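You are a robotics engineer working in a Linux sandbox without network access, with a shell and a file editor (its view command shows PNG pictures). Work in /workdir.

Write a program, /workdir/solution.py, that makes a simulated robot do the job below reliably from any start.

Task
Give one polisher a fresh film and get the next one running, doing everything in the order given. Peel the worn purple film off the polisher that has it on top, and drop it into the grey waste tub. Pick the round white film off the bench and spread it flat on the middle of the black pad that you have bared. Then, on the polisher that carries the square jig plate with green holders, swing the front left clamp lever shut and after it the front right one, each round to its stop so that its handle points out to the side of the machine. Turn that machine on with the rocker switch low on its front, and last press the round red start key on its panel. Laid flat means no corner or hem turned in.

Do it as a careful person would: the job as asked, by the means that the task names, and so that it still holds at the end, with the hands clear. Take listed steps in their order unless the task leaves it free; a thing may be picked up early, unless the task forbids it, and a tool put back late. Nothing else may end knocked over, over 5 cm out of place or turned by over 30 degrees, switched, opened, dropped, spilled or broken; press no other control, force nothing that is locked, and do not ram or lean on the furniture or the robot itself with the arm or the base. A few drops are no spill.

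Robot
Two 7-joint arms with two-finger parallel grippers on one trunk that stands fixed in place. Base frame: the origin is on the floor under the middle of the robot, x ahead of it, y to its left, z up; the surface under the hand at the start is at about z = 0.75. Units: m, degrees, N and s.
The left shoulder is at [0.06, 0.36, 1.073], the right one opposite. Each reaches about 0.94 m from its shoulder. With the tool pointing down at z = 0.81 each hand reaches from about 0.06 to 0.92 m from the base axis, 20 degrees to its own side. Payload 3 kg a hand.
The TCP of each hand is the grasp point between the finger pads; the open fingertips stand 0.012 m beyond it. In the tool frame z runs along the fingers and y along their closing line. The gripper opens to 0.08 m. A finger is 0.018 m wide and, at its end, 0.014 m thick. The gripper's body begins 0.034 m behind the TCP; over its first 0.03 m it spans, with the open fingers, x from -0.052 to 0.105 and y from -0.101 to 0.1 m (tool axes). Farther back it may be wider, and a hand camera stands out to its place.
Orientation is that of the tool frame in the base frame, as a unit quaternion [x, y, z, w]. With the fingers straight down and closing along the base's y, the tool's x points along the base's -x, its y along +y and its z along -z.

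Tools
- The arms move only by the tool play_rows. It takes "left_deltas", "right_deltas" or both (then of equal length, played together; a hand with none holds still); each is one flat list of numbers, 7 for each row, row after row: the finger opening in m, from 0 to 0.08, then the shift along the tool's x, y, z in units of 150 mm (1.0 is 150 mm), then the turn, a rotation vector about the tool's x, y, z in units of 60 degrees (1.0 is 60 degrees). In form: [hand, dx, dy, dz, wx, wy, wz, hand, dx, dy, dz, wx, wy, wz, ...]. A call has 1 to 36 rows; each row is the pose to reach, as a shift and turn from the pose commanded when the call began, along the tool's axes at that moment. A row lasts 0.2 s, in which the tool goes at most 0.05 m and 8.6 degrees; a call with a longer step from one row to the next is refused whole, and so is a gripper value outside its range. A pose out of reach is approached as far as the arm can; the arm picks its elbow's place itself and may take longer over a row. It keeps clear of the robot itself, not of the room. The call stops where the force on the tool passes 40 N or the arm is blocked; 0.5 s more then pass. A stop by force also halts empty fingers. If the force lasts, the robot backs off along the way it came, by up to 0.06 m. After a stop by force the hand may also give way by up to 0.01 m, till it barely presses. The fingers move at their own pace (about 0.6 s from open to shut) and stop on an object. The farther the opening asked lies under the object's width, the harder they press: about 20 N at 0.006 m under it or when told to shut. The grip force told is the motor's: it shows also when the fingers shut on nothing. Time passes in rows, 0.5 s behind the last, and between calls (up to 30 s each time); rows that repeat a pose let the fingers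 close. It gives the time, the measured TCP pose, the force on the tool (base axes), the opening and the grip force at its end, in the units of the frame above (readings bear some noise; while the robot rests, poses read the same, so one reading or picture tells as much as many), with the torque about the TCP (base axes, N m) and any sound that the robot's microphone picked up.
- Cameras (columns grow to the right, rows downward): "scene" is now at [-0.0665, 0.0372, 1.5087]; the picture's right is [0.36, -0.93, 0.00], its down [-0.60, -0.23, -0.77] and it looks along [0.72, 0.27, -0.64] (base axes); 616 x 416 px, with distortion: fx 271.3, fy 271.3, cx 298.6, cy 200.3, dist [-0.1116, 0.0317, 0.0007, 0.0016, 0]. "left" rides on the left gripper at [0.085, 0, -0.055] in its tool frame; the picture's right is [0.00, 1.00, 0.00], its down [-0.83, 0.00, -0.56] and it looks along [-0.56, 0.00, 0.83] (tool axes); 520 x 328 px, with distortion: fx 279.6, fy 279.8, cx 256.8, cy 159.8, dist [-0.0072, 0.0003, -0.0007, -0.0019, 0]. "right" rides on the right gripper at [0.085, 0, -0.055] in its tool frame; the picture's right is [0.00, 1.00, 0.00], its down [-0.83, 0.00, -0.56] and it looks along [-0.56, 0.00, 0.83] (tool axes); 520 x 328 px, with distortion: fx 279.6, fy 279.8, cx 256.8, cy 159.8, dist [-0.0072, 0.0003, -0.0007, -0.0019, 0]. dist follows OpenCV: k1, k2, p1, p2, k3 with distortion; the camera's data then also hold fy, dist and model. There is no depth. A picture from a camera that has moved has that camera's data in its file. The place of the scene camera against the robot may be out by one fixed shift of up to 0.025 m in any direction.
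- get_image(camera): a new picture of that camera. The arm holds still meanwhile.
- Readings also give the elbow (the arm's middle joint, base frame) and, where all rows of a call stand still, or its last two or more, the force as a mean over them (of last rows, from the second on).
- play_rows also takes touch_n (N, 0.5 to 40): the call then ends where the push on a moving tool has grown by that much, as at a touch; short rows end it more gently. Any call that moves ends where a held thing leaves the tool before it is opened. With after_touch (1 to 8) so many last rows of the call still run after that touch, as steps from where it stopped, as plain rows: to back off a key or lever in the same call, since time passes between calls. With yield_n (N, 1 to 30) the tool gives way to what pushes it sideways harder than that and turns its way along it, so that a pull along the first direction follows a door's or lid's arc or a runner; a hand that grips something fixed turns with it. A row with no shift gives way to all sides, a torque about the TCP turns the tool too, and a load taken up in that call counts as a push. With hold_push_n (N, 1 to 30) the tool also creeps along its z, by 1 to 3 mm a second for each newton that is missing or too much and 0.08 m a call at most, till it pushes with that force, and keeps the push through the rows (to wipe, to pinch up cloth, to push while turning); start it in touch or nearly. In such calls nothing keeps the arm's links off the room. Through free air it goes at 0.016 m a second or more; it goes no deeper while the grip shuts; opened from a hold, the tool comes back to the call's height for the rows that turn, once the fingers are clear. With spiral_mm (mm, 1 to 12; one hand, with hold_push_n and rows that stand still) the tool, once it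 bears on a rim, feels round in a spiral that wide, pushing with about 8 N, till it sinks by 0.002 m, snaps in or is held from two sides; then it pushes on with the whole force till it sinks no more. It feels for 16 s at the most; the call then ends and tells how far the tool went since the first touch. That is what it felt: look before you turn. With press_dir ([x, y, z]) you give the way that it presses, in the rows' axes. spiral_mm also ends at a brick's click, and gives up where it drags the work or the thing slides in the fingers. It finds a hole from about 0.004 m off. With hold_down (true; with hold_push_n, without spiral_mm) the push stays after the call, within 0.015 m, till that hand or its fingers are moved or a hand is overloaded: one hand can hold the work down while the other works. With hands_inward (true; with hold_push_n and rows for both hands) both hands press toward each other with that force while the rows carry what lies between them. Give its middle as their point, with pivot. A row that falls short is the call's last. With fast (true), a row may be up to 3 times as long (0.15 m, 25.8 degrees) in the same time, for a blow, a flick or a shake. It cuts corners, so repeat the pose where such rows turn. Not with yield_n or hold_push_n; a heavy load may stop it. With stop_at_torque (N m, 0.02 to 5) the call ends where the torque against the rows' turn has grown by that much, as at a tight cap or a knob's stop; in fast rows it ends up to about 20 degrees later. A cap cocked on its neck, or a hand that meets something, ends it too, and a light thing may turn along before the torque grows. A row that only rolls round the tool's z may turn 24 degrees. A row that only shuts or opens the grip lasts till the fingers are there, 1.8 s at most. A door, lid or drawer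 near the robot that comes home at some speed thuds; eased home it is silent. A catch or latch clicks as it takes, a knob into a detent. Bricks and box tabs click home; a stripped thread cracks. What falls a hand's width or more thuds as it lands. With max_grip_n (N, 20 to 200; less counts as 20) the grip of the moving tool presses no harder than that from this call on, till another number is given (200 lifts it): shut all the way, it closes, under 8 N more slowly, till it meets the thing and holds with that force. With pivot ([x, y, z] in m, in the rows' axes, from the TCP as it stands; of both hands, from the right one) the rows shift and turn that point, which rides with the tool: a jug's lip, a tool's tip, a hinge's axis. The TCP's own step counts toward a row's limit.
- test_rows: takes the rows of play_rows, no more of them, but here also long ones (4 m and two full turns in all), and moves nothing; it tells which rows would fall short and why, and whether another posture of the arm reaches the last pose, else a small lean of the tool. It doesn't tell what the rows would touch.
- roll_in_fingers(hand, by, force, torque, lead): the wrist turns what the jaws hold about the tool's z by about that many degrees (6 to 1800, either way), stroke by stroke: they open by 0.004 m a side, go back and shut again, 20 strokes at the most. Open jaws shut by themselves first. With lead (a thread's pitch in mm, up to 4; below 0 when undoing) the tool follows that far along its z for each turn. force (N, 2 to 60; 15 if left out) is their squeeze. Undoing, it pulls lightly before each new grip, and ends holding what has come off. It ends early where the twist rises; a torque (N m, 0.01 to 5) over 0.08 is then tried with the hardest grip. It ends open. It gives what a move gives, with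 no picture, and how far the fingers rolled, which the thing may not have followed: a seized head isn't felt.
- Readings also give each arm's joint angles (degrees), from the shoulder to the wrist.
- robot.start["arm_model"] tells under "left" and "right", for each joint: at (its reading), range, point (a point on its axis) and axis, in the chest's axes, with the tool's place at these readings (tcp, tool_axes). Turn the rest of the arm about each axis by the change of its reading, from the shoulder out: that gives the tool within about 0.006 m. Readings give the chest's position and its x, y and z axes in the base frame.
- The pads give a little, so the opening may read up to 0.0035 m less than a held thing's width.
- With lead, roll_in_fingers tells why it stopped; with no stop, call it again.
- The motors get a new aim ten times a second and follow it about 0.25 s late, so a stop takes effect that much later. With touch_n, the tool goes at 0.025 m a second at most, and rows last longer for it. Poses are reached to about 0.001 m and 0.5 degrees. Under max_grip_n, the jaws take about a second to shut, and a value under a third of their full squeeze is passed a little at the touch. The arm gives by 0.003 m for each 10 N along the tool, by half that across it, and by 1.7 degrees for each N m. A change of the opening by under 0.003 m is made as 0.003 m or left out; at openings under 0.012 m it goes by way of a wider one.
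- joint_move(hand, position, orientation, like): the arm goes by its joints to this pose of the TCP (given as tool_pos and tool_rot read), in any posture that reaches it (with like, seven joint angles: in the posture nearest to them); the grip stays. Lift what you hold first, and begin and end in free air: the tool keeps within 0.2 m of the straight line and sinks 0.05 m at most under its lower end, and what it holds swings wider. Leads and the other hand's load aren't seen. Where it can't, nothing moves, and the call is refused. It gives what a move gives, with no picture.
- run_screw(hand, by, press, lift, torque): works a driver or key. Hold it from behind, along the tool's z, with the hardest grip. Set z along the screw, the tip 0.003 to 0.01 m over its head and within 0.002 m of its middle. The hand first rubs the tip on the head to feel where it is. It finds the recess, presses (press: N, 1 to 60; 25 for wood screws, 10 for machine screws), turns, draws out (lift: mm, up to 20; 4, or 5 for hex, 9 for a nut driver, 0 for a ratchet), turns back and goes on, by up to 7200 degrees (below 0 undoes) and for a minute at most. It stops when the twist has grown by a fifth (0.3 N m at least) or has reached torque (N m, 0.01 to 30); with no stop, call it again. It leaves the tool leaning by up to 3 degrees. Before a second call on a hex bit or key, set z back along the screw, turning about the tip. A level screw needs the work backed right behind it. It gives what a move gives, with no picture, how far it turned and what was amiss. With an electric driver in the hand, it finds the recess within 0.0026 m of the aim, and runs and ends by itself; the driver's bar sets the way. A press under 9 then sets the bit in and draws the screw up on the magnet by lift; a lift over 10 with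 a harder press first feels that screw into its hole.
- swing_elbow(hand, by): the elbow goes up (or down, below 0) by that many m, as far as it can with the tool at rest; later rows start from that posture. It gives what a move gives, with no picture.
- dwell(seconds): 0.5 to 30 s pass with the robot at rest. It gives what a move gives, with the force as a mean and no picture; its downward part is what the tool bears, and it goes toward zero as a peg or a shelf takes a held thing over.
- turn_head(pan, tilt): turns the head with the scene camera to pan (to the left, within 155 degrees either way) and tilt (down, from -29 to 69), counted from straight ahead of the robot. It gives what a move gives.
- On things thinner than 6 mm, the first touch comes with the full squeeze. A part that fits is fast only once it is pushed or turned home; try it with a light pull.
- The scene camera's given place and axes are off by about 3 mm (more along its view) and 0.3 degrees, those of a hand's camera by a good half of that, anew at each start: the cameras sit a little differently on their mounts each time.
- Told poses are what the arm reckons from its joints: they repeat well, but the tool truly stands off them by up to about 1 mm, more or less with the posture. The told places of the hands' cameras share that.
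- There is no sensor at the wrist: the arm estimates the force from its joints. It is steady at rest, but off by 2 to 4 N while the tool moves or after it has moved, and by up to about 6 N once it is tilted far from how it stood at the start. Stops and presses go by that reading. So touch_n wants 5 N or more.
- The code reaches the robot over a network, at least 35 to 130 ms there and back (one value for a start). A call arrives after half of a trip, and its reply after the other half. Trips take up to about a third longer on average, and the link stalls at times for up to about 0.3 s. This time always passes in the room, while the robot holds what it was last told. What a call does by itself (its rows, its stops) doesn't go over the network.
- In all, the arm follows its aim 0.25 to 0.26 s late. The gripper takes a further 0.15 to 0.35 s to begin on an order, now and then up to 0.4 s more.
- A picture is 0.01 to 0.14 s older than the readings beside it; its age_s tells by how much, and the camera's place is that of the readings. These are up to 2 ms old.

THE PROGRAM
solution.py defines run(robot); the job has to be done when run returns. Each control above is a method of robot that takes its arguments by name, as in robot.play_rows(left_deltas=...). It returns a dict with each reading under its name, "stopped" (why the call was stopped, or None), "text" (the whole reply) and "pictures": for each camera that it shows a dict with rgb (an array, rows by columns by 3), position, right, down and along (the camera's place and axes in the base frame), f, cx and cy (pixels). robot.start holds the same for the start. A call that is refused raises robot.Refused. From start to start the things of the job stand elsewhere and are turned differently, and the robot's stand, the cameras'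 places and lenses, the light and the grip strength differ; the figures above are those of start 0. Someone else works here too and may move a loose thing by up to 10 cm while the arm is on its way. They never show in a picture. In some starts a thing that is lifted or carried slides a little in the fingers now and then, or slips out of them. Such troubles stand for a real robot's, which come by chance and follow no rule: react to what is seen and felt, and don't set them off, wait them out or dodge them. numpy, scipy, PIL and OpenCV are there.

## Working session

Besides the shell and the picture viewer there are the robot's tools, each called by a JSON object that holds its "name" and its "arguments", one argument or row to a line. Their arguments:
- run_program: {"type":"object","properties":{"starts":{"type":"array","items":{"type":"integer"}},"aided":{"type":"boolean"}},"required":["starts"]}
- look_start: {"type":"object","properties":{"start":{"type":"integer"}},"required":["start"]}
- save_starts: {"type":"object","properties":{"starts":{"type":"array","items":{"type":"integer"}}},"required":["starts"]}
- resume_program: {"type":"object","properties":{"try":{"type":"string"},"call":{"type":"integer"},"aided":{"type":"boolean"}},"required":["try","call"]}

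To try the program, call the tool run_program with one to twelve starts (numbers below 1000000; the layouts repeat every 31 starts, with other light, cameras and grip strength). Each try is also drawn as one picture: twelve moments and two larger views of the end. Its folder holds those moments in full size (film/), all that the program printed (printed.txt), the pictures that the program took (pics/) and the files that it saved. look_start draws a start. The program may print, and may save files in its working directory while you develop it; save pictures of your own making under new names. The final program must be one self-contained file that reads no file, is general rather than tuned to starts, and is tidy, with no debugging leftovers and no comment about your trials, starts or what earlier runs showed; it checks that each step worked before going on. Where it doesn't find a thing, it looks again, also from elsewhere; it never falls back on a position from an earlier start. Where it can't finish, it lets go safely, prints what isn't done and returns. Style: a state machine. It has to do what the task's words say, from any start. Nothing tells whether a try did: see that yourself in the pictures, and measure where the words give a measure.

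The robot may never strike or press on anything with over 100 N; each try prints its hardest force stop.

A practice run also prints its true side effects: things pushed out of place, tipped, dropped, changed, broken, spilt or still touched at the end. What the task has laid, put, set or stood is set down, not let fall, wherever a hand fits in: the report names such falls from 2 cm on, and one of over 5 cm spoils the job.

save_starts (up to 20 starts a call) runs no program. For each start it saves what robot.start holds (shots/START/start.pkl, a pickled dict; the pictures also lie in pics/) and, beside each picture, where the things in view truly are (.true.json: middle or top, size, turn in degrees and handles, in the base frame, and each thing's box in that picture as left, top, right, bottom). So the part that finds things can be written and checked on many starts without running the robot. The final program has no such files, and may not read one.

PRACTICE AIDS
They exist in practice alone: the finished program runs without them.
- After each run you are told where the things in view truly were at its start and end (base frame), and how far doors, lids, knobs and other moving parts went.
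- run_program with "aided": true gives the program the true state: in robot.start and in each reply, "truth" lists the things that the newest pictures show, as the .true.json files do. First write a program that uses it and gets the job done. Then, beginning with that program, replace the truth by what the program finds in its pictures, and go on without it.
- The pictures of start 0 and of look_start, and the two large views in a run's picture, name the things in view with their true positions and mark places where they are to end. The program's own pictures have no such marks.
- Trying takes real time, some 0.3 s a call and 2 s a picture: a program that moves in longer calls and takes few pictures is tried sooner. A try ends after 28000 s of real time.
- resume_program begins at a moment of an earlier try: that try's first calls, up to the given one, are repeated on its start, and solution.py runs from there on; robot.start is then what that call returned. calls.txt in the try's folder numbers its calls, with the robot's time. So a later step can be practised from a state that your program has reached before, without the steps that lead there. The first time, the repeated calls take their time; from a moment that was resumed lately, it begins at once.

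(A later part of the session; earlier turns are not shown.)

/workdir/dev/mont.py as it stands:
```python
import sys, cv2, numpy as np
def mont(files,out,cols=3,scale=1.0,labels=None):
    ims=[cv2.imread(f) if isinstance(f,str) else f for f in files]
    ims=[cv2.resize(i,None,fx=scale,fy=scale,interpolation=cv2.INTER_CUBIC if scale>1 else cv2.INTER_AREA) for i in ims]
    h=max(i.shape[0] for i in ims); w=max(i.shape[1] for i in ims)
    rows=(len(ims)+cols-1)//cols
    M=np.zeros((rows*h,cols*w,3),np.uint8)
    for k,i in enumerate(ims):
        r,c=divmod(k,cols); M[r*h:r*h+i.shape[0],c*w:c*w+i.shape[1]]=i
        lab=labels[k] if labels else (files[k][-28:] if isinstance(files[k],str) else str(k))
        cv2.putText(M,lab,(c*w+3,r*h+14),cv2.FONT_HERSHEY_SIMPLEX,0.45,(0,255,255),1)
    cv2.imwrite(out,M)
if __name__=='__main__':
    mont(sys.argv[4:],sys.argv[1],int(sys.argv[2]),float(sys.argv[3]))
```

```bash
cd /workdir; cut -c1-500 runs/044_start250/log.txt | grep '^X\|heard\|sound'; python3 dev/mont.py dev/m1.png 3 1 runs/044_start250/pics/*right.png runs/043_start101/pics/0[23]*_left.png 2>&1 | tail -1; ls runs/044_start250/pics runs/043_start101/pics | grep png | tr '\n' ' '
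```

```text
X None [('green-holder polishing jig', [0.611, -0.072, 1.029], {}), ('platen', [0.609, -0.065, 1.008], {'shut_open': [0.0, 360.0]})]
X None [('green-holder polishing jig', [0.611, -0.072, 1.029], {}), ('platen', [0.609, -0.065, 1.008], {'shut_open': [0.0, 360.0]})]
X None [('green-holder polishing jig', [0.611, -0.072, 1.029], {}), ('platen', [0.609, -0.065, 1.008], {'shut_open': [0.0, 360.0]})]
000_left.png 000_right.png 000_scene.png 005_left.png 008_left.png 023_left.png 025_left.png 033_left.png 035_left.png 039_left.png 045_left.png 047_left.png 053_left.png 066_left.png 075_left.png 083_right.png 105_left.png 113_left.png 124_right.png 126_right.png 128_right.png 
```

View /workdir/dev/m1.png

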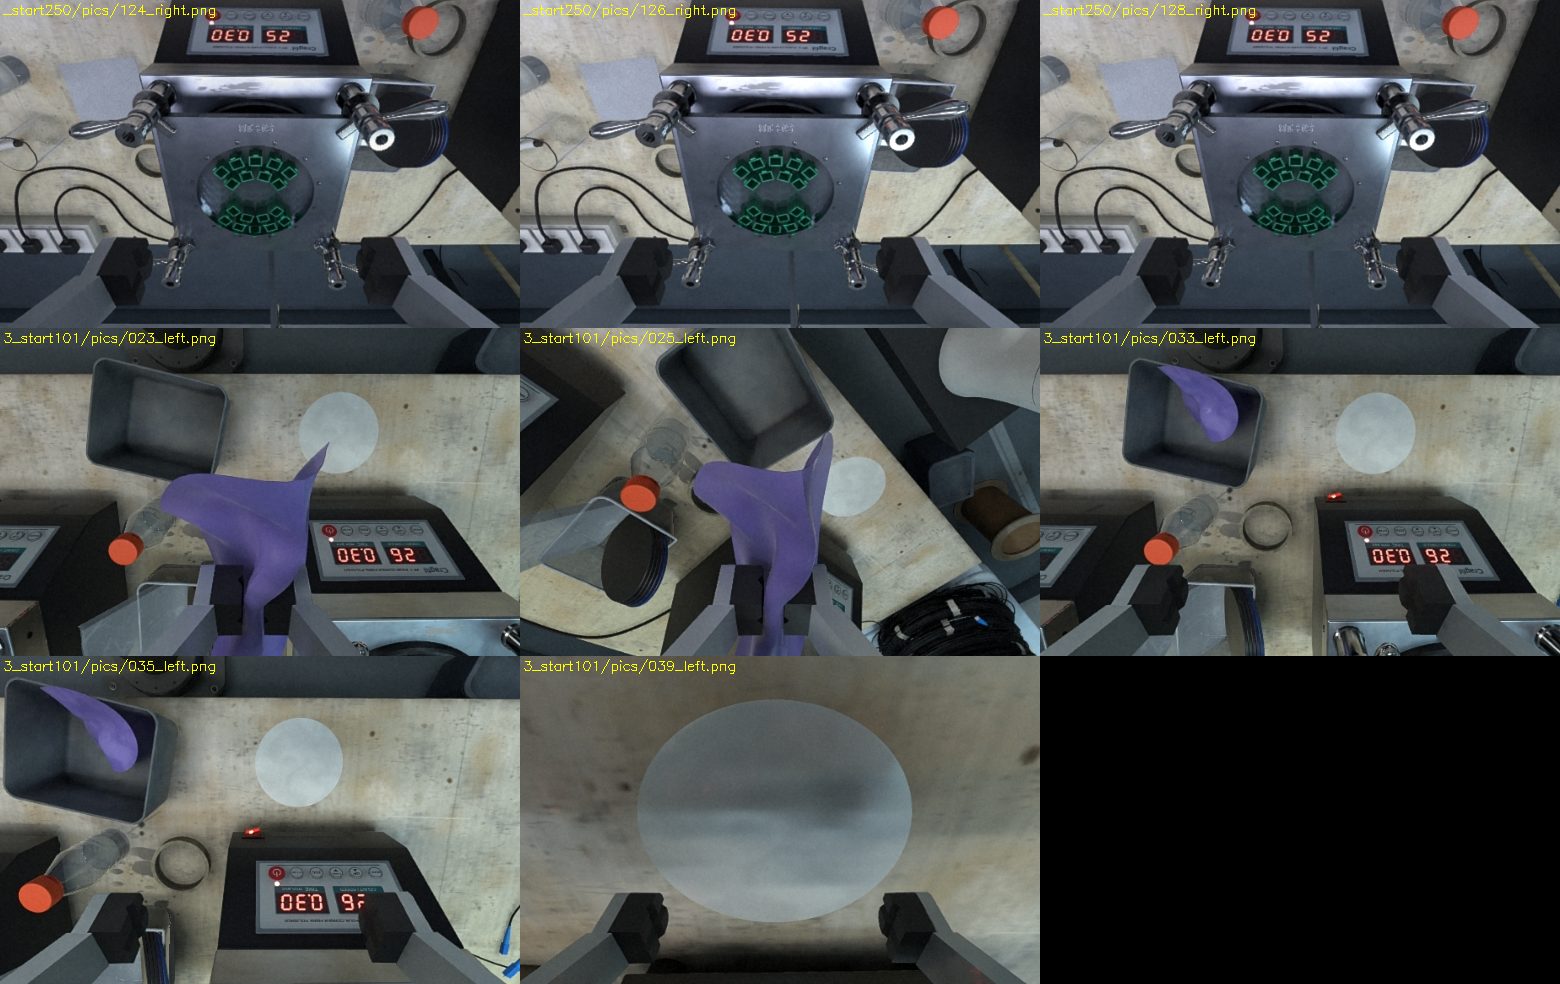

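```bash
cd /workdir; for r in 043_start250 043_start101 043_start237 040_start228; do echo == $r; sed -n '/STATE start/,$p' runs/$r/log.txt | sed 's/ q \[[^]]*\]//; s/film \[.*//' | cut -c1-190; tail -12 runs/$r/calls.txt | tr '\n' ';'; echo; done
```

```text
== 043_start250
STATE start t=146
   91 l n5  [0.3939, -0.1873, 0.8945] F [0.2, -0.3, -0.2] g 0.0798    
   92 l n4  [0.4358, -0.1731, 0.8832] F [-0.6, -2.0, -2.2] g 0.0798    
   93 l n12 [0.4522, -0.1737, 0.8756] F [-2.1, -1.1, -0.8] g 0.0798  STOP stopped in row 7 (left hand): the force on the tool changed by as much heard: click 
   94 l n2  [0.4356, -0.1726, 0.8838] F [0.3, -1.2, -2.2] g 0.0798    
   95 l n3  [0.3941, -0.1866, 0.9242] F [0.5, -0.9, -3.2] g 0.0798    
   96 r n2  [0.4199, -0.5502, 1.2502] F [-1.0, 1.5, 0.0] g 0.0    
   97 l n18 [0.3788, 0.3671, 1.2488] F [-0.6, 0.6, -2.5] g 0.0798    
PRINT The job is done.
86 142.5 s play_rows;87 143.4 s play_rows;88 144.9 s play_rows;89 146.3 s play_rows;90 146.3 s get_image;91 147.9 s play_rows;92 149.2 s play_rows;93 151.3 s play_rows;94 152.2 s play_rows;95 153.3 s play_rows;96 154.3 s play_rows;97 158.4 s play_rows;
== 043_start101
STATE start t=151
   92 l n5  [0.3864, -0.184, 0.8943] F [-0.8, 1.1, -0.7] g 0.0801    
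   93 l n4  [0.4275, -0.1718, 0.8837] F [-1.7, 0.5, 0.7] g 0.0801    
   94 l n12 [0.451, -0.1733, 0.8737] F [-1.9, 1.9, 1.3] g 0.0801  STOP stopped in row 9 (left hand): the force on the tool changed by as much heard: click 
   95 l n3  [0.4279, -0.1704, 0.8824] F [1.6, 1.4, -1.2] g 0.0801    
   96 l n3  [0.3868, -0.1851, 0.9247] F [-2.2, 2.2, -0.9] g 0.0801    
   97 r n2  [0.4193, -0.5497, 1.2503] F [-1.6, 0.3, 0.1] g 0.0    
   98 l n18 [0.3747, 0.3671, 1.2496] F [-1.6, -0.8, -2.2] g 0.0801    
PRINT The job is done.
87 146.6 s play_rows;88 147.8 s play_rows;89 149.4 s play_rows;90 150.8 s play_rows;91 150.9 s get_image;92 152.5 s play_rows;93 154.0 s play_rows;94 156.5 s play_rows;95 157.7 s play_rows;96 158.9 s play_rows;97 159.9 s play_rows;98 164.1 s play_rows;
== 043_start237
STATE start t=164
  106 l n5  [0.4946, -0.2339, 0.8948] F [0.2, -0.1, -0.6] g 0.0797    
  107 l n4  [0.5356, -0.2202, 0.8831] F [-0.4, 0.9, -0.5] g 0.0797    
  108 l n12 [0.5523, -0.222, 0.8757] F [-2.4, 1.3, 0.3] g 0.0797  STOP stopped in row 7 (left hand): the force on the tool changed by as much heard: click 
  109 l n2  [0.5356, -0.2198, 0.882] F [0.5, -0.4, 0.8] g 0.0797    
  110 l n3  [0.4946, -0.2352, 0.9254] F [0.0, 0.4, -0.8] g 0.0797    
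  111 r n2  [0.4197, -0.5503, 1.2502] F [0.3, 1.6, 1.9] g 0.0    
  112 l n18 [0.4751, 0.3169, 1.253] F [-0.2, 0.6, 0.0] g 0.0797    
PRINT The job is done.
101 160.3 s play_rows;102 161.2 s play_rows;103 162.8 s play_rows;104 164.2 s play_rows;105 164.2 s get_image;106 165.8 s play_rows;107 167.1 s play_rows;108 169.1 s play_rows;109 170.1 s play_rows;110 171.3 s play_rows;111 172.3 s play_rows;112 176.4 s play_rows;
== 040_start228
STATE start t=205
  122 l n5  [0.4825, -0.1838, 0.8946] F [-0.4, -1.6, 0.3] g 0.0798    
  123 l n4  [0.5247, -0.1704, 0.8836] F [-0.9, -1.7, -0.4] g 0.0798    
  124 l n9  [0.5493, -0.1725, 0.8713] F [-2.8, -1.3, 0.9] g 0.0801  STOP stopped in row 9 (left hand): the force on the tool changed by as much heard: click 
  125 l n3  [0.5248, -0.1705, 0.8831] F [0.1, -1.7, -1.1] g 0.0798    
  126 l n3  [0.4825, -0.1837, 0.9239] F [-1.5, -1.3, 0.1] g 0.0798    
  127 r n2  [0.4194, -0.55, 1.25] F [-1.4, -4.3, 0.7] g 0.0    
  128 l n17 [0.4722, 0.3668, 1.2506] F [-0.6, -0.4, 0.1] g 0.0798    
PRINT The job is done.
117 200.6 s play_rows;118 201.9 s play_rows;119 203.5 s play_rows;120 205.1 s play_rows;121 205.2 s get_image;122 206.9 s play_rows;123 208.3 s play_rows;124 210.8 s play_rows;125 212.0 s play_rows;126 213.2 s play_rows;127 214.2 s play_rows;128 218.2 s play_rows;
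```

```bash
cd /workdir && ls && ls dev src && wc -l src/*.py && cat dev/build.sh && cat dev/log.py && cat dev/x17.py
```

```text
__pycache__
dev
pics
runs
shots
solution.py
src
src_v1
src_v2
src_v3
src_v4
start0
dev:
brief.sh
build.sh
cam.py
e1.py
e10.py
e11.py
e12.py
e2.py
e3.py
e4.py
e5.py
e6.py
e7.py
e8.py
e9.py
kin.py
lib0.py
lib1.py
log.py
m1.png
m2.png
mk.py
mont.py
summ.py
t1.py
t10.py
t2.py
t20.py
t21.py
t22.py
t23.py
t24.py
t25.py
t26.py
t3.py
t30.py
t31.py
t4.py
t40.py
t41.py
t42.py
t43.py
t44.py
t45.py
t46.py
t47.py
t48.py
t49.py
t5.py
t6.py
t7.py
t8.py
t9.py
truth.py
vis.py
x1.py
x10.py
x11.py
x12.py
x13.py
x14.py
x15.py
x16.py
x17.py
x2.py
x3.py
x4.py
x5.py
x6.py
x7.py
x8.py
x9.py
xa.py
xlib.py
xs.py

src:
a_head.py
b_vision.py
c_arm.py
d_job.py
e_run.py
   58 src/a_head.py
  125 src/b_vision.py
  137 src/c_arm.py
  508 src/d_job.py
    2 src/e_run.py
  830 total
#!/bin/bash
# build.sh [extra files]: the program, with development files behind it if given
cd /workdir; cat src/a_head.py src/b_vision.py src/c_arm.py src/d_job.py src/e_run.py "$@" > solution.py; python3 -m py_compile solution.py && python3 -c "exec(open('/workdir/solution.py').read().replace(\"open('log.txt', 'w')\",\"open('/dev/null','w')\"))" && echo built

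# ---- development wrapper
import builtins
_log = open('log.txt', 'w')
def L(*a): builtins.print(*a, file=_log, flush=True)
def print(*a): builtins.print(*a); L('PRINT', *a)
np.set_printoptions(precision=4, suppress=True, linewidth=220)
TR = {}
class Spy:
    def __init__(s, robot): s.r = robot; s.n = 0; s.Refused = robot.Refused; s.start = robot.start; s.take(robot.start); s.verbose = True
    def take(s, rep):
        if 'clock' in rep: s.last = rep
        if rep.get('truth'): TR['now'] = rep['truth']
        for t in rep.get('truth') or []: TR.setdefault('first', {}).setdefault((t['name'], round(t.get('centre', t.get('top'))[2], 1), round(t.get('centre', t.get('top'))[1] / 0.5 - 0.4)), t)
    def __getattr__(s, name):
        def call(**kw):
            rep = getattr(s.r, name)(**kw); s.n += 1; s.take(rep)
            if name == 'play_rows' and s.verbose:
                h = 'left' if 'left_deltas' in kw else 'right'
                heard = rep['text'][rep['text'].find('heard'):][:30].split('\n')[0] if 'heard' in rep['text'] else ''
                L('  %3d %s n%-2d' % (s.n, h[0], len(kw[h + '_deltas']) // 7), rep[h + '_tool_pos'], 'F', rep[h + '_ft_force'], 'g', rep[h + '_finger_gap'], 'q', [int(x) for x in rep[h + '_joint angles']],
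                  'SHORT' if any('out of reach' in k for k in rep) else '', ('STOP ' + rep['stopped'][:70]) if rep['stopped'] else '', heard, films(rep, h))
            elif name in ('swing_elbow', 'joint_move'): L('  %3d' % s.n, name, kw.get('by', ''), 'q', [int(x) for x in rep[kw['hand'] + '_joint angles']], rep[kw['hand'] + '_elbow'], rep['stopped'] or '')
            elif name == 'get_image': L('  %3d image' % s.n, kw['camera'])
            return rep
        return call
def films(rep, h):
    c = [t for t in rep.get('truth') or [] if t['name'] == 'polishing film']
    if not c or h != 'left': return ''
    t = min(c, key=lambda t: np.linalg.norm(np.array(t['centre']) - rep['left_tool_pos']))
    return 'film %s top %.3f c %s o %.2f' % (t['centre'], t['top_z'], [round((x[2] - t['centre'][2]) * 1e3) for x in t['own_corners']], t['lies_open'])
_fit = View.fit
def fit(self, layer, outline, places, spacing):
    p, m = _fit(self, layer, outline, places, spacing)
    kind = 'FILM' if outline is FILM else 'TUB' if outline is TUB else 'PANEL'
    name = {'FILM': 'polishing film', 'TUB': 'waste water tub', 'PANEL': 'start key'}[kind]
    c = [t for t in TR.get('now', []) if t['name'] == name]; err = ''
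    if c:
        q = to_base(p, vec(-0.151, -0.0545, 0.87)) if kind == 'PANEL' else p[:3]
        t = min(c, key=lambda t: np.linalg.norm(np.array(t['centre']) - q))
        if np.linalg.norm(q - t['centre']) < 0.3: err = 'err %s' % ((q - t['centre'])[:2] * 1e3).round(1) + (' yaw %.1f' % ((p[3] - t['yaw'] + 90) % 180 - 90) if kind == 'TUB' else '')
    L('  FIT', kind, p, 'match %.2f' % m, err)
    return p, m
View.fit = fit
def _wrap(name):
    f = getattr(Job, name)
    def g(self):
        L('STATE', name, 't=%.0f' % self.robot.last['clock']); r = f(self)
        return r
    setattr(Job, name, g)
for _s in State:
    if hasattr(Job, _s.name.lower()): _wrap(_s.name.lower())
def run(robot):
    Job(Spy(robot)).run()

def run(robot):
    spy = Spy(robot); job = Job(spy); a = job.right
    a.move(vec(0.5, -0.07, 1.2), DOWN)
    for i in range(3):
        r = spy.get_image(camera='right')
        L('X', r.get('clock'), [(t['name'], t.get('centre'), {k: v for k, v in t.items() if 'joint' in k or 'turn' in k or 'open' in k}) for t in r['truth'] if t['name'] == 'platen' or 'jig' in t['name']])
        r = spy.dwell(seconds=1); L(r['text'][-200:])
```

```bash
cd /workdir && cat src/a_head.py src/c_arm.py src/e_run.py
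```

```text
"""Change the film on one polisher, then clamp, switch on and start the one with the jig.

The job is a state machine (class Job). Every place is measured in the pictures of the
run itself; the constants below are the sizes of the things and of the hand, in metres.
A thing's place is (x, y, z, yaw in degrees). A polisher's frame lies on the floor under
its middle, with x pointing away from its panel.
"""
import collections
import enum
import itertools

import cv2
import numpy as np
from scipy import ndimage
from scipy.spatial.transform import Rotation

BENCH_Z = 0.75
FILM_RADIUS = 0.0635
TUB_HALF = np.array([0.08, 0.065])
TUB_RIM_Z = 0.85

PAD_Z = 1.019
JIG_Z = 1.038
FRONT_X = -0.175
PANEL_MIDDLE = np.array([-0.1388, -0.001, 0.8936])
PANEL_HALF = np.array([0.078, 0.0445])
PANEL_UP = np.array([0.426, 0.0, 0.905])

UP = np.array([0.0, 0.0, 1.0])


def vec(*values):
    return np.array(values, float)


def turn(axis, degrees):
    return Rotation.from_euler(axis, degrees, degrees=True).as_matrix()


def to_base(place, point):
    """A point given in the frame of a thing, in the base frame."""
    return place[:3] + np.asarray(point, float) @ turn("z", place[3]).T


def to_local(place, point):
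    """A point given in the base frame, in the frame of a thing."""
    return (np.asarray(point, float) - place[:3]) @ turn("z", place[3])


def grid(*axes):
    return np.array(list(itertools.product(*axes)), float)


def span(half, step):
    count = int(round(half / step))
    return np.arange(-count, count + 1) * step


# ---------------------------------------------------------------- moving

DOWN = np.diag([-1.0, 1.0, -1.0])
OPEN = 0.08
TIP_LENGTH = 0.0132
GIVE = 0.0005
LEFT_SHOULDER = vec(0.06, 0.36, 0)
HAND_BODY = np.vstack([
    grid([-0.033, 0.033], span(0.102, 0.017), [-0.034, -0.07, -0.11]),
    grid([-0.052], [-0.03, 0.03], [-0.05, -0.11]),
    grid([0.06, 0.105], [-0.03, 0.03], [-0.045, -0.1]),
])

Box = collections.namedtuple("Box", "place low high")


class Trouble(Exception):
    """A step went wrong; the text says how."""


def clearance(boxes, position, rotation):
    """The least distance between the body of a hand at this pose and any of the boxes."""
    points = position + HAND_BODY @ rotation.T
    least = np.inf
    for box in boxes:
        local = to_local(box.place, points)
        beyond = np.maximum(box.low - local, local - box.high)
        distances = np.linalg.norm(np.maximum(beyond, 0), axis=1) + np.minimum(beyond.max(axis=1), 0)
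        least = min(least, distances.min())
    return least


def shoulder_distance(point):
    return np.linalg.norm((point - LEFT_SHOULDER)[:2])


def reaching_down(point, yaw, upright_beyond):
    """The left tool pointing down, with the wrist leaning outward where the shoulder is near."""
    distance = shoulder_distance(point)
    lean = np.radians(np.clip((upright_beyond - distance) * 220, 0, 25))
    axis = np.cross(UP, point - LEFT_SHOULDER) / distance
    return Rotation.from_rotvec(lean * axis).as_matrix() @ turn("z", yaw) @ DOWN


class Arm:
    """One arm with its gripper and its camera."""

    def __init__(self, robot, side):
        self.robot, self.side, self.grip, self.clicked = robot, side, OPEN, False
        self.note(robot.start)

    def note(self, reply):
        self.position = np.array(reply[self.side + "_tool_pos"], float)
        self.rotation = Rotation.from_quat(reply[self.side + "_tool_rot"]).as_matrix()
        self.push = reply[self.side + "_ft_force"][2]
        self.elbow_z = reply[self.side + "_elbow"][2]
        self.clicked |= "click" in reply["text"]
        return reply

    def look(self):
        return View(self.robot.get_image(camera=self.side)["pictures"][self.side])

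    def play(self, poses, **options):
        deltas = []
        for position, rotation in poses:
            shift = self.rotation.T @ (position - self.position) / 0.15
            twist = Rotation.from_matrix(self.rotation.T @ rotation).as_rotvec(degrees=True) / 60
            deltas += [float(value) for value in (self.grip, *shift, *twist)]
        return self.note(self.robot.play_rows(**{self.side + "_deltas": deltas}, **options))

    def follow(self, poses, step=0.04, **options):
        """Go through these poses in straight lines, until something stops the arm."""
        rows = [(self.position, self.rotation)]
        for position, rotation in poses:
            start, facing = rows[-1]
            twist = Rotation.from_matrix(facing.T @ rotation).as_rotvec()
            count = int(max(np.linalg.norm(position - start) / step, np.degrees(np.linalg.norm(twist)) / 7)) + 1
            for share in np.arange(1, count + 1) / count:
                rows.append((start + share * (position - start), facing @ Rotation.from_rotvec(share * twist).as_matrix()))
        rows.append(rows[-1])
        for first in range(1, len(rows), 36):
            reply = self.play(rows[first:first + 36], **options)
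            if reply["stopped"]:
                break
        return reply

    def move(self, position, rotation=None, step=0.04, slack=0.004, **options):
        """Go straight to a pose and make sure of having got there; after a stop, go on by feel."""
        rotation = self.rotation if rotation is None else rotation
        for _ in range(4):
            stopped = self.follow([(position, rotation)], step, **options)["stopped"]
            if stopped and "left the tool" not in stopped:
                if "touch_n" in options:
                    raise Trouble(f"the {self.side} hand met something on its way")
                options["touch_n"] = 15
            tilt = np.degrees(Rotation.from_matrix(self.rotation.T @ rotation).magnitude())
            if np.linalg.norm(self.position - position) < slack and tilt < 600 * slack:
                return
        raise Trouble(f"the {self.side} hand cannot reach {np.round(position, 3)}")

    def shift(self, offset, grip=None, rows=1):
        """Shift the commanded pose, so that a push that is on the tool stays on it."""
        self.grip = self.grip if grip is None else grip
        self.play([(self.position + share * offset, self.rotation) for share in np.arange(1, rows + 1) / rows])

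        self.shift(np.zeros(3), opening)

    def narrow_to(self, opening):
        """Close the fingers slowly, by 4 mm a row."""
        openings = np.arange(self.grip - 0.004, opening - 0.001, -0.004)
        self.note(self.robot.play_rows(**{self.side + "_deltas": np.outer(openings, np.eye(7)[0]).ravel().tolist()}))
        self.grip = opening

    def swing_elbow_to(self, height):
        if abs(height - self.elbow_z) > 0.02:
            self.note(self.robot.swing_elbow(hand=self.side, by=height - self.elbow_z))

    def take_posture(self, joints):
        """Hold this pose with the arm in the posture nearest to these joint angles."""
        orientation = Rotation.from_matrix(self.rotation).as_quat().tolist()
        self.note(self.robot.joint_move(hand=self.side, position=self.position.tolist(), orientation=orientation, like=joints))

    def bear_on(self, point, force):
        """Set the fingertips on the level surface at point in one stroke, and go on until they press about this hard."""
        touching = point + TIP_LENGTH * UP
        self.move(touching + 0.01 * UP, step=0.01, touch_n=15)
        free = self.push
        rows = [(touching + height * UP, self.rotation) for height in [0.007, 0.004, 0.001] + [-force * GIVE] * 3]
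        for _ in range(10):
            reply = self.play(rows)
            if reply["stopped"] or reply[self.side + "_mean force"][2] - free > 0.8 * force:
                return
            rows = [(self.position - 0.001 * UP, self.rotation)] * 3
        raise Trouble("the fingertips found nothing to bear on")


def run(robot):
    Job(robot).run()
```

```bash
cd /workdir && cat src/d_job.py
```

```text
# ---------------------------------------------------------------- the job

# The free lane in front of the polishers, and heights that clear their clamps and the tub.
LANE_X = -0.228
HIGH_Z = 1.135
LOW_Z = 0.93
RIGHT_REST = vec(0.42, -0.55, 1.25)

# The elbow stays up on all ways; it comes down for a touch on the bench, which that makes softer.
ELBOW_UP = [0, -30, 0, 130, 0, 85, 0]
ELBOW_HIGH_Z = 1.4
ELBOW_LOW_Z = 1.12

# Parts of a polisher in its own frame; a lever's angles are those of its handle.
Lever = collections.namedtuple("Lever", "pivot open shut")
LEFT_LEVER = Lever(vec(-0.094, 0.094, 1.056), 225.0, 110.0)
RIGHT_LEVER = Lever(vec(-0.094, -0.094, 1.056), 163.5, 278.5)
PAD_MIDDLE = vec(0.007, 0.003, PAD_Z)
PAD_SPOTS = np.array([spot for spot in grid(span(0.072, 0.002), span(0.072, 0.002), [0]) if spot @ spot < 0.072 ** 2])
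ROCKER = vec(FRONT_X, -0.086, 0.786)
START_KEY = vec(-0.151, -0.056, 0.87)
PANEL_IN = vec(0.905, 0, -0.426)
DISPLAYS = np.array([START_KEY + vec(0, 0.055 + across, 0) + up * PANEL_UP
                     for across, up in grid(span(0.054, 0.001), np.arange(0.029, 0.049, 0.001))])

# How well an outline has to fit: a film in plain sight, and one that is dented or lost in glare.
ROUND = 0.55
FAINT = 0.35

# In the tool's frame: the edge of the finger that presses, and where a pinched film shows.
PRESSING_EDGE = vec(-0.009, 0.045, 0.012)
AHEAD_OF_FINGERS = grid(np.linspace(0.016, 0.024, 5), span(0.006, 0.002), [0.005])


class State(enum.Enum):
    SURVEY = "find the two polishers"
    FIND_WORN = "find the purple film"
    PEEL = "peel the purple film off"
    FIND_TUB = "find the tub"
    DUMP = "drop the purple film into the tub"
    FIND_FRESH = "find the white film"
    PICK = "pick the white film up"
    LAY = "lay the white film on the pad"
    CENTRE = "spread the white film on the middle of the pad"
    LEFT_LEVER = "shut the front left lever"
    RIGHT_LEVER = "shut the front right lever"
    SWITCH_ON = "turn the jig polisher on"
    START = "press its start key"
    DONE = "nothing"


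class Job:
    """Each state has a method of its name that does the step, checks it and returns the next state.

    The left hand works the films, the rocker and the key; the right hand works the levers.
    A step that runs into trouble is tried again, from a new look where it needs one.
    """

    MOST_VISITS = 8
    AFTER_TROUBLE = {State.PEEL: State.FIND_WORN, State.DUMP: State.FIND_TUB, State.PICK: State.FIND_FRESH}

    def __init__(self, robot):
        self.robot = robot
        self.left, self.right = Arm(robot, "left"), Arm(robot, "right")
        self.visits = collections.Counter()
        self.first = self.second = self.tub = self.seat = self.film = None
        self.holding, self.smoothings = False, 0

    def run(self, state=State.SURVEY):
        while state is not State.DONE and self.visits[state] < self.MOST_VISITS:
            self.visits[state] += 1
            try:
                state = getattr(self, state.name.lower())()
            except (Trouble, self.robot.Refused) as trouble:
                print(f"Could not {state.value}: {trouble}.")
                state = self.AFTER_TROUBLE.get(state, state)
        self.let_go()
        steps = list(State)
        undone = "; ".join(step.value for step in steps[steps.index(state):-1])
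        print(f"Not done: {undone}." if undone else "The job is done.")

    def let_go(self):
        """Leave a film that is still in the hand on the pad, and take both hands clear."""
        try:
            self.empty_hand()
            if self.first is not None:
                self.park_right()
                self.park_left()
        except (Trouble, self.robot.Refused) as trouble:
            print(f"Could not take the hands clear: {trouble}.")

    # -- ways

    def upright(self, machine):
        return turn("z", machine[3]) @ DOWN

    def go(self, arm, machine, target, rotation, step=0.04):
        """Take a hand to a pose above the polisher or before it, by the free lane in front of it."""
        here, there = to_local(machine, arm.position), to_local(machine, target)
        over_here, over_there = here[0] > -0.2 and here[2] > 1.0, there[0] > -0.2 and there[2] > 1.0
        stops = []
        if here[2] < TUB_RIM_Z:
            arm.swing_elbow_to(ELBOW_HIGH_Z)
        if here[2] < (HIGH_Z if over_here else LOW_Z) - 0.02:
            stops.append(vec(here[0], here[1], HIGH_Z) if over_here else vec(LANE_X, here[1], LOW_Z))
        if over_here != over_there:
            stops.append(vec(LANE_X, (here if over_here else there)[1], HIGH_Z))
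        for stop in stops:
            point = to_base(machine, stop)
            arm.move(point, reaching_down(point, machine[3], 0.33), step, slack=0.015)
        arm.move(target, rotation, step)

    def park_left(self):
        self.go(self.left, self.first, to_base(self.first, vec(LANE_X, -0.05, 1.25)), DOWN)

    def park_right(self):
        self.go(self.right, self.second, RIGHT_REST, DOWN)

    def obstacles(self):
        """The tub, all that stands behind the polishers' front line, and the polishers' tops."""
        second = to_local(self.first, self.second[:3])[1]
        return [Box(self.tub, np.append(-TUB_HALF, -0.1), np.append(TUB_HALF, 0)),
                Box(self.first, vec(FRONT_X, -2, 0), vec(1, 2, 0.92)),
                Box(self.first, vec(FRONT_X + 0.02, -0.14, 0), vec(1, 2, 1.075)),
                Box(self.first, vec(FRONT_X + 0.02, -2, 0), vec(1, second + 0.16, 1.075))]

    def room_over(self, point):
        """The room that the upright hand has around it with its fingertips at this point."""
        return clearance(self.obstacles(), point + TIP_LENGTH * UP, self.upright(self.first))

    # -- views

    def view_pad(self):
        self.go(self.left, self.first, to_base(self.first, PAD_MIDDLE + vec(-0.03, 0, 0.125)), self.upright(self.first))
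        return self.left.look()

    def view_bench(self, across, height=1.12):
        above = to_base(self.first, vec(LANE_X, across, height))
        self.go(self.left, self.first, above, turn("z", self.first[3]) @ turn("y", 20) @ DOWN)
        return self.left.look()

    def view_panel(self):
        """Face the panel of the jig polisher with the left hand, and measure its place anew."""
        before = to_base(self.second, vec(-0.215, -0.02, 0.98))
        self.go(self.left, self.second, before, turn("z", self.second[3] + 5) @ turn("y", -35) @ DOWN)
        view = self.left.look()
        place, match = view.fit(view.brightness, PANEL, self.second + grid(span(0.015, 0.005), span(0.015, 0.005), [0], [0]), 0.005)
        if match < 0.6:
            raise Trouble("the panel of the polisher is not in sight")
        self.second = place
        return view

    def measure_polisher(self, arm, place, height, lean):
        """The place of a polisher, from the outline of its panel."""
        for back, across in ((0, 0), (0.03, -0.05), (0.03, 0.05)):
            above = to_base(place, vec(LANE_X - 0.01 - back, across, height))
            self.go(arm, place, above, turn("z", place[3]) @ turn("y", lean) @ DOWN)
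            view = arm.look()
            near = place + grid(span(0.06, 0.005), span(0.06, 0.005), [0], span(25, 5))
            found, match = view.fit(view.brightness, PANEL, near, 0.005)
            if match > 0.75:
                return found
        raise Trouble("the panel of the polisher is not in sight")

    def view_tub(self):
        """Look until nearly the whole rim of the tub shows; the view is from its side, past a held film."""
        across = -0.15 if self.tub is None else to_local(self.first, self.tub[:3])[1] + 0.13
        for aside in (0.13, -0.13, 0.2, 0):
            view = self.view_bench(across)
            near = grid(-0.3 + span(0.072, 0.006), across + span(0.33, 0.006), [TUB_RIM_Z], np.arange(0, 180, 7.5))
            near[:, :3] = to_base(self.first, near[:, :3])
            place, match = view.fit(view.rims, TUB, near, 0.006)
            if match > 0.66:
                self.tub = place
                return view
            across = np.clip(to_local(self.first, place[:3])[1] + aside, -0.5, 0.1)
        raise Trouble("the tub is not in sight")

    def shows_tub_moved(self, view):
        place, _ = view.fit(view.rims, TUB, self.tub + grid(span(0.1, 0.006), span(0.1, 0.006), [0], [0]), 0.006)
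        return np.linalg.norm((place - self.tub)[:2]) > 0.02

    def see_film(self, view, middle, half):
        """The best round outline within this much of a point of the bench or the pad, and how well it fits."""
        near = np.append(middle, 0) + grid(span(half[0], 0.008), span(half[1], 0.008), [0], [0])
        place, match = view.fit(view.brightness if middle[2] > TUB_RIM_Z else view.paleness, FILM, near, 0.008)
        return place[:3], match

    def see_on_pad(self, view):
        """The middle of a light film of any shape on the black pad, or None where that is bare."""
        points = self.seat + PAD_SPOTS
        light = view.sample(view.brightness, points) > np.log(125)
        return points[light].mean(axis=0) if light.mean() > 0.15 else None

    def see_near_edge(self, view):
        """How far from the middle of the film its near edge shows; an edge that has risen shows nearer."""
        distances = np.arange(0.04, 0.075, 0.0005)
        points = self.film + grid(distances, span(0.004, 0.002), [0]) @ self.left.rotation.T
        profile = view.sample(view.paleness, points).reshape(len(distances), -1).mean(axis=1)
        return distances[2 + np.argmax(np.nan_to_num(profile[:-4] - profile[4:]))]

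    def shows_worn_held(self, view):
        return view.sample(view.purple, self.left.position + AHEAD_OF_FINGERS @ self.left.rotation.T).mean() > 0.3

    def shows_worn_in_tub(self, view):
        points = grid(span(0.16, 0.004), span(0.16, 0.004), [0])
        purple = np.nan_to_num(view.sample(view.purple, to_base(self.tub, points))) > 0.5
        inside = (np.abs(points[:, :2]) < TUB_HALF + 0.003).all(axis=1)
        return purple[inside].sum() > 100 and purple[~inside].sum() < 20

    def displays_are_lit(self):
        view = self.view_panel()
        return np.nan_to_num(view.sample(view.red, to_base(self.second, DISPLAYS))).mean() > 0.1

    # -- handling a film

    def come_down(self, point):
        """Bring the left hand upright to just above a point of the bench."""
        above = vec(point[0], point[1], LOW_Z - 0.03)
        self.go(self.left, self.first, above, reaching_down(above, self.first[3], 0.33))
        self.left.move(point + 0.05 * UP, self.upright(self.first), step=0.02)

    def touch_film(self, spot, force):
        if spot[2] < TUB_RIM_Z:
            self.left.move(spot + 0.033 * UP, step=0.02)
            self.left.swing_elbow_to(ELBOW_LOW_Z)
        else:
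            self.left.move(spot + 0.05 * UP)
        self.left.bear_on(spot, force)

    def begin_arch(self, force):
        """Draw the film together a little; True where it rises along its middle, rather than askew or not at all."""
        self.touch_film(self.film, force)
        flat = self.see_near_edge(self.left.look())
        self.left.narrow_to(0.068)
        return 0.0033 < flat - self.see_near_edge(self.left.look()) < 0.0098

    def slide(self, spot, offset):
        """Drag the film that lies under the fingertips."""
        self.touch_film(spot, 2.5)
        self.left.shift(offset, rows=int(np.linalg.norm(offset) / 0.004) + 2)
        self.left.shift(0.025 * UP, rows=4)

    def smooth(self, spot):
        """Press on a crumpled film and draw it out to both sides."""
        self.smoothings += 1
        self.left.grip = 0.014
        self.touch_film(spot, 10)
        self.left.set_grip(0.04)
        self.left.set_grip(0.06)
        self.left.shift(0.04 * UP, rows=4)

    def make_room(self):
        """Slide the film along the bench to the nearest place where the hand fits over it."""
        slides = sorted(grid(span(0.1, 0.01), span(0.12, 0.01), [0]), key=np.linalg.norm)
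        slide = next((slide for slide in slides if self.room_over(self.film + slide) > 0.018), None)
        if slide is None:
            raise Trouble("there is no room for the hand near the film")

        def merit(spot):
            return min(self.room_over(spot), self.room_over(spot + slide), 0.02) - 0.1 * np.linalg.norm(spot - self.film)

        offsets = grid(span(0.04, 0.01), span(0.04, 0.01), [0])
        spot = max(self.film + offsets[np.linalg.norm(offsets, axis=1) < 0.045], key=merit)
        self.left.grip = 0.01
        self.come_down(spot)
        self.slide(spot, slide)

    def stand_over_film(self):
        """Bring the left hand just above a film on the bench; False where that had to be slid clear first."""
        if self.room_over(self.film) < 0.01:
            self.make_room()
            return False
        self.come_down(self.film)
        return True

    def drop_pose(self):
        """Low over the middle of the tub, with the fold of the film along its length."""
        yaws = sorted(span(90, 5), key=abs)
        for askew, height, yaw in itertools.product((35, 50, 90), (0.86, 0.88, 0.9, 0.94), yaws):
            if abs((self.first[3] + yaw - self.tub[3] + 90) % 180 - 90) > askew:
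                continue
            position = vec(self.tub[0], self.tub[1], height)
            rotation = reaching_down(position, self.first[3] + yaw, 0.37)
            if clearance(self.obstacles(), position, rotation) > 0.012:
                return position, rotation
        raise Trouble("there is no room for the hand over the tub")

    def open_hand(self):
        self.left.set_grip(0.057)
        self.left.set_grip(OPEN)
        self.holding = False

    def empty_hand(self):
        """Lower a film that may be in the hand until its flaps touch the pad, and let it spring open there."""
        if self.holding:
            self.go(self.left, self.first, vec(*self.seat[:2], HIGH_Z), self.upright(self.first), 0.025)
            self.left.move(self.seat + 0.038 * UP, step=0.012)
            self.open_hand()
        self.left.grip = OPEN

    # -- working a lever, the rocker and the key

    def lever_pose(self, lever, angle, gap=0.0, lift=0.0):
        """The shut fingers beside the handle of a lever at this angle, this gap short of touching it."""
        yaw = np.clip(angle - 180, -25, 60)
        along = turn("z", angle) @ vec(1, 0, 0)
        onward = np.sign(lever.shut - lever.open) * np.cross(UP, along)
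        thickness = 0.009 + np.abs(onward @ turn("z", yaw)) @ vec(0.009, 0.015, 0)
        point = lever.pivot + 0.042 * along - (thickness + gap) * onward + lift * UP
        return to_base(self.second, point), turn("z", self.second[3] + yaw) @ DOWN

    def shut(self, lever):
        """Push a lever round until the fingers feel its stop, and check that this is where it should be."""
        way = np.sign(lever.shut - lever.open)

        def pose(past, gap=0.0):
            return self.lever_pose(lever, lever.shut + past * way, gap)

        self.right.grip, self.right.clicked = 0.0, False
        self.go(self.right, self.second, *self.lever_pose(lever, lever.open, 0.009, 0.07))
        self.right.move(*self.lever_pose(lever, lever.open, 0.009), step=0.015, touch_n=12)
        reply = self.right.follow([pose(past) for past in np.linspace(-abs(lever.shut - lever.open), -15, 13)])
        if not reply["stopped"]:
            reply = self.right.follow([pose(past) for past in range(-15, 30, 5)], touch_n=10)
        past = min(np.arange(-115, 30), key=lambda past: np.linalg.norm(pose(past)[0] - self.right.position))
        self.right.move(*pose(past, 0.007), step=0.01)
        self.right.move(self.right.position + 0.07 * UP, step=0.02)
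        if not reply["stopped"] or abs(past) > (20 if self.right.clicked else 12):
            raise Trouble("the lever did not come to its stop")

    def finger_pose(self, point, yaw):
        """The leaning left hand with the edge of one finger at this point of the jig polisher."""
        rotation = turn("z", self.second[3] + yaw) @ turn("y", -35) @ DOWN
        return to_base(self.second, point) - rotation @ PRESSING_EDGE, rotation

    def press(self, point, way, force):
        """Press with one finger until it feels this force, and draw back."""
        ready, before = point - 0.02 * way, vec(-0.21, -0.07, 0.89)
        yaw = max((10, 15, 20, 25), key=lambda yaw: min(clearance(self.obstacles()[:1], *self.finger_pose(ready, yaw)), 0.025))
        self.left.move(*self.finger_pose(before, yaw))
        self.left.move(*self.finger_pose(ready, yaw), step=0.02)
        self.left.follow([self.finger_pose(point + 0.022 * way, yaw)], 0.004, touch_n=force)
        self.left.move(*self.finger_pose(ready, yaw), step=0.02)
        self.left.move(*self.finger_pose(before + 0.03 * UP, yaw))

    # -- states

    def survey(self):
        worn = jig = None
        for pan in (None, 10, 35, -15):
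            if pan is None and self.visits[State.SURVEY] == 1:
                picture = self.robot.start["pictures"]["scene"]
            else:
                self.robot.turn_head(pan=pan or 20, tilt=38)
                picture = self.robot.get_image(camera="scene")["pictures"]["scene"]
            view = View(picture)
            films = [middle for middle, area, _ in view.patches(view.purple, PAD_Z) if 0.006 < area < 0.03]
            jigs = [middle for middle, area, width in view.patches(view.green, JIG_Z, 9) if area > 0.003 and width < 0.16]
            worn, jig = films[0] if films else worn, jigs[0] if jigs else jig
            self.right.move(RIGHT_REST, DOWN)
            if worn is not None and jig is not None:
                self.second = vec(jig[0], jig[1], 0, 0)
                self.first = self.measure_polisher(self.left, vec(worn[0] - 0.02, worn[1] - 0.01, 0, 0), 1.13, 10)
                return State.FIND_WORN
            self.left.move(RIGHT_REST * vec(1, -1.3, 1), DOWN)
        raise Trouble("the purple film or the green holders are not in sight")

    def find_worn(self):
        self.empty_hand()
        view = self.view_pad()
        if self.seat is None:
            middle = to_base(self.first, PAD_MIDDLE)
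            film, match = self.see_film(view, middle, (0.008, 0.008))
            self.seat = film if match > ROUND and np.linalg.norm(film - middle) < 0.012 else middle
        for film, area, _ in view.patches(view.purple, PAD_Z):
            if area > 0.003 and np.linalg.norm(film - self.seat) < 0.06:
                self.film = self.seat + np.clip(film - self.seat, -0.025, 0.025)
                return State.PEEL
        if self.shows_worn_in_tub(self.view_tub()):
            return State.FIND_FRESH
        for across in (0.0, -0.25):
            view = self.view_bench(across)
            for film, area, _ in view.patches(view.purple, BENCH_Z):
                if area > 0.003 and to_local(self.first, film)[0] < FRONT_X:
                    self.film = film
                    return State.PEEL
        raise Trouble("the purple film is not in sight")

    def peel(self):
        """Gather the film into a fold between the fingertips, pinch that and lift it off."""
        if self.film[2] < TUB_RIM_Z and not self.stand_over_film():
            return State.FIND_WORN
        self.touch_film(self.film, min(7 + 3 * self.visits[State.PEEL], 19))
        self.holding = True
        self.left.set_grip(0.04)
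        self.left.set_grip(0.008)
        self.left.shift(0.035 * UP, rows=5)
        return State.FIND_TUB

    def find_tub(self):
        return State.DUMP if self.shows_worn_held(self.view_tub()) else State.FIND_WORN

    def dump(self):
        position, rotation = self.drop_pose()
        self.left.move(position + 0.15 * UP, rotation, slack=0.015)
        view = self.left.look()
        if not self.shows_worn_held(view):
            return State.FIND_WORN
        if self.visits[State.DUMP] < 3 and self.shows_tub_moved(view):
            return State.FIND_TUB
        self.left.move(position, rotation, step=0.025)
        self.open_hand()
        self.left.move(position + 0.15 * UP, rotation, slack=0.015)
        return State.FIND_FRESH if self.shows_worn_in_tub(self.view_tub()) else State.FIND_WORN

    def find_fresh(self):
        self.empty_hand()
        best = FAINT
        for across, height in ((-0.08, 1.08), (0.08, 1.08), (-0.25, 1.08), (0.0, 0.96)):
            view = self.view_bench(across, height)
            film, match = self.see_film(view, to_base(self.first, vec(-0.29, across, BENCH_Z)), (0.11, 0.3))
            if match > best:
                self.film, best = film, match
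            if best > ROUND:
                return State.PICK
        if self.see_on_pad(self.view_pad()) is not None:
            return State.CENTRE
        if best > FAINT:
            return State.PICK
        raise Trouble("the white film is not in sight")

    def pick(self):
        """Gather the film into an arch wide enough not to crease it, which holds by its own spring."""
        if not self.stand_over_film():
            return State.FIND_FRESH
        forces = np.linspace(2, 3.5, 8)
        for force in forces:
            self.film, match = self.see_film(self.left.look(), self.film, (0.024, 0.024))
            if match < FAINT or self.room_over(self.film) < 0.005:
                return State.FIND_FRESH
            if self.begin_arch(force) or force == forces[-1]:
                break
            self.left.set_grip(OPEN)
            self.left.shift(0.03 * UP, rows=3)
        self.holding = True
        self.left.narrow_to(0.056)
        self.left.shift(0.003 * UP, 0.045)
        self.left.shift(0.003 * UP, 0.03)
        self.left.shift(0.022 * UP, rows=3)
        if self.see_film(self.left.look(), self.film, (0.024, 0.024))[1] < ROUND:
            return State.LAY
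        self.open_hand()
        raise Trouble("the film stayed on the bench")

    def lay(self):
        self.empty_hand()
        return State.CENTRE

    def centre(self):
        view, visit = self.view_pad(), self.visits[State.CENTRE]
        film, match = self.see_film(view, self.seat, (0.056, 0.056))
        if match < ROUND:
            film = self.see_on_pad(view)
        if film is None:
            return State.FIND_FRESH
        off = np.linalg.norm(film - self.seat)
        if match < ROUND and off < 0.02 and self.smoothings < 2:
            self.smooth(film)
            return State.CENTRE
        if off > 0.001 + 0.002 * visit:
            self.left.grip = 0.06
            self.slide((film + self.seat) / 2, self.seat - film)
            return State.CENTRE
        self.park_left()
        self.left.take_posture(ELBOW_UP)
        return State.LEFT_LEVER

    def left_lever(self):
        self.second = self.measure_polisher(self.right, self.second, 1.08, 0)
        self.shut(LEFT_LEVER)
        return State.RIGHT_LEVER

    def right_lever(self):
        self.shut(RIGHT_LEVER)
        return State.SWITCH_ON

    def switch_on(self):
        self.park_right()
        self.go(self.left, self.second, to_base(self.second, vec(-0.22, -0.02, HIGH_Z)), turn("y", -10) @ DOWN)
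        self.left.grip = OPEN
        if not self.displays_are_lit():
            self.press(ROCKER, vec(1, 0, 0), 7 + self.visits[State.SWITCH_ON])
            if not self.displays_are_lit():
                raise Trouble("the displays stay dark")
        self.left.clicked = False
        return State.START

    def start(self):
        """The key clicks as it takes, and is not pressed again after that."""
        if not self.left.clicked:
            self.press(START_KEY, PANEL_IN, 7 + self.visits[State.START])
        if not self.left.clicked:
            self.view_panel()
            raise Trouble("the key did not click")
        return State.DONE
```

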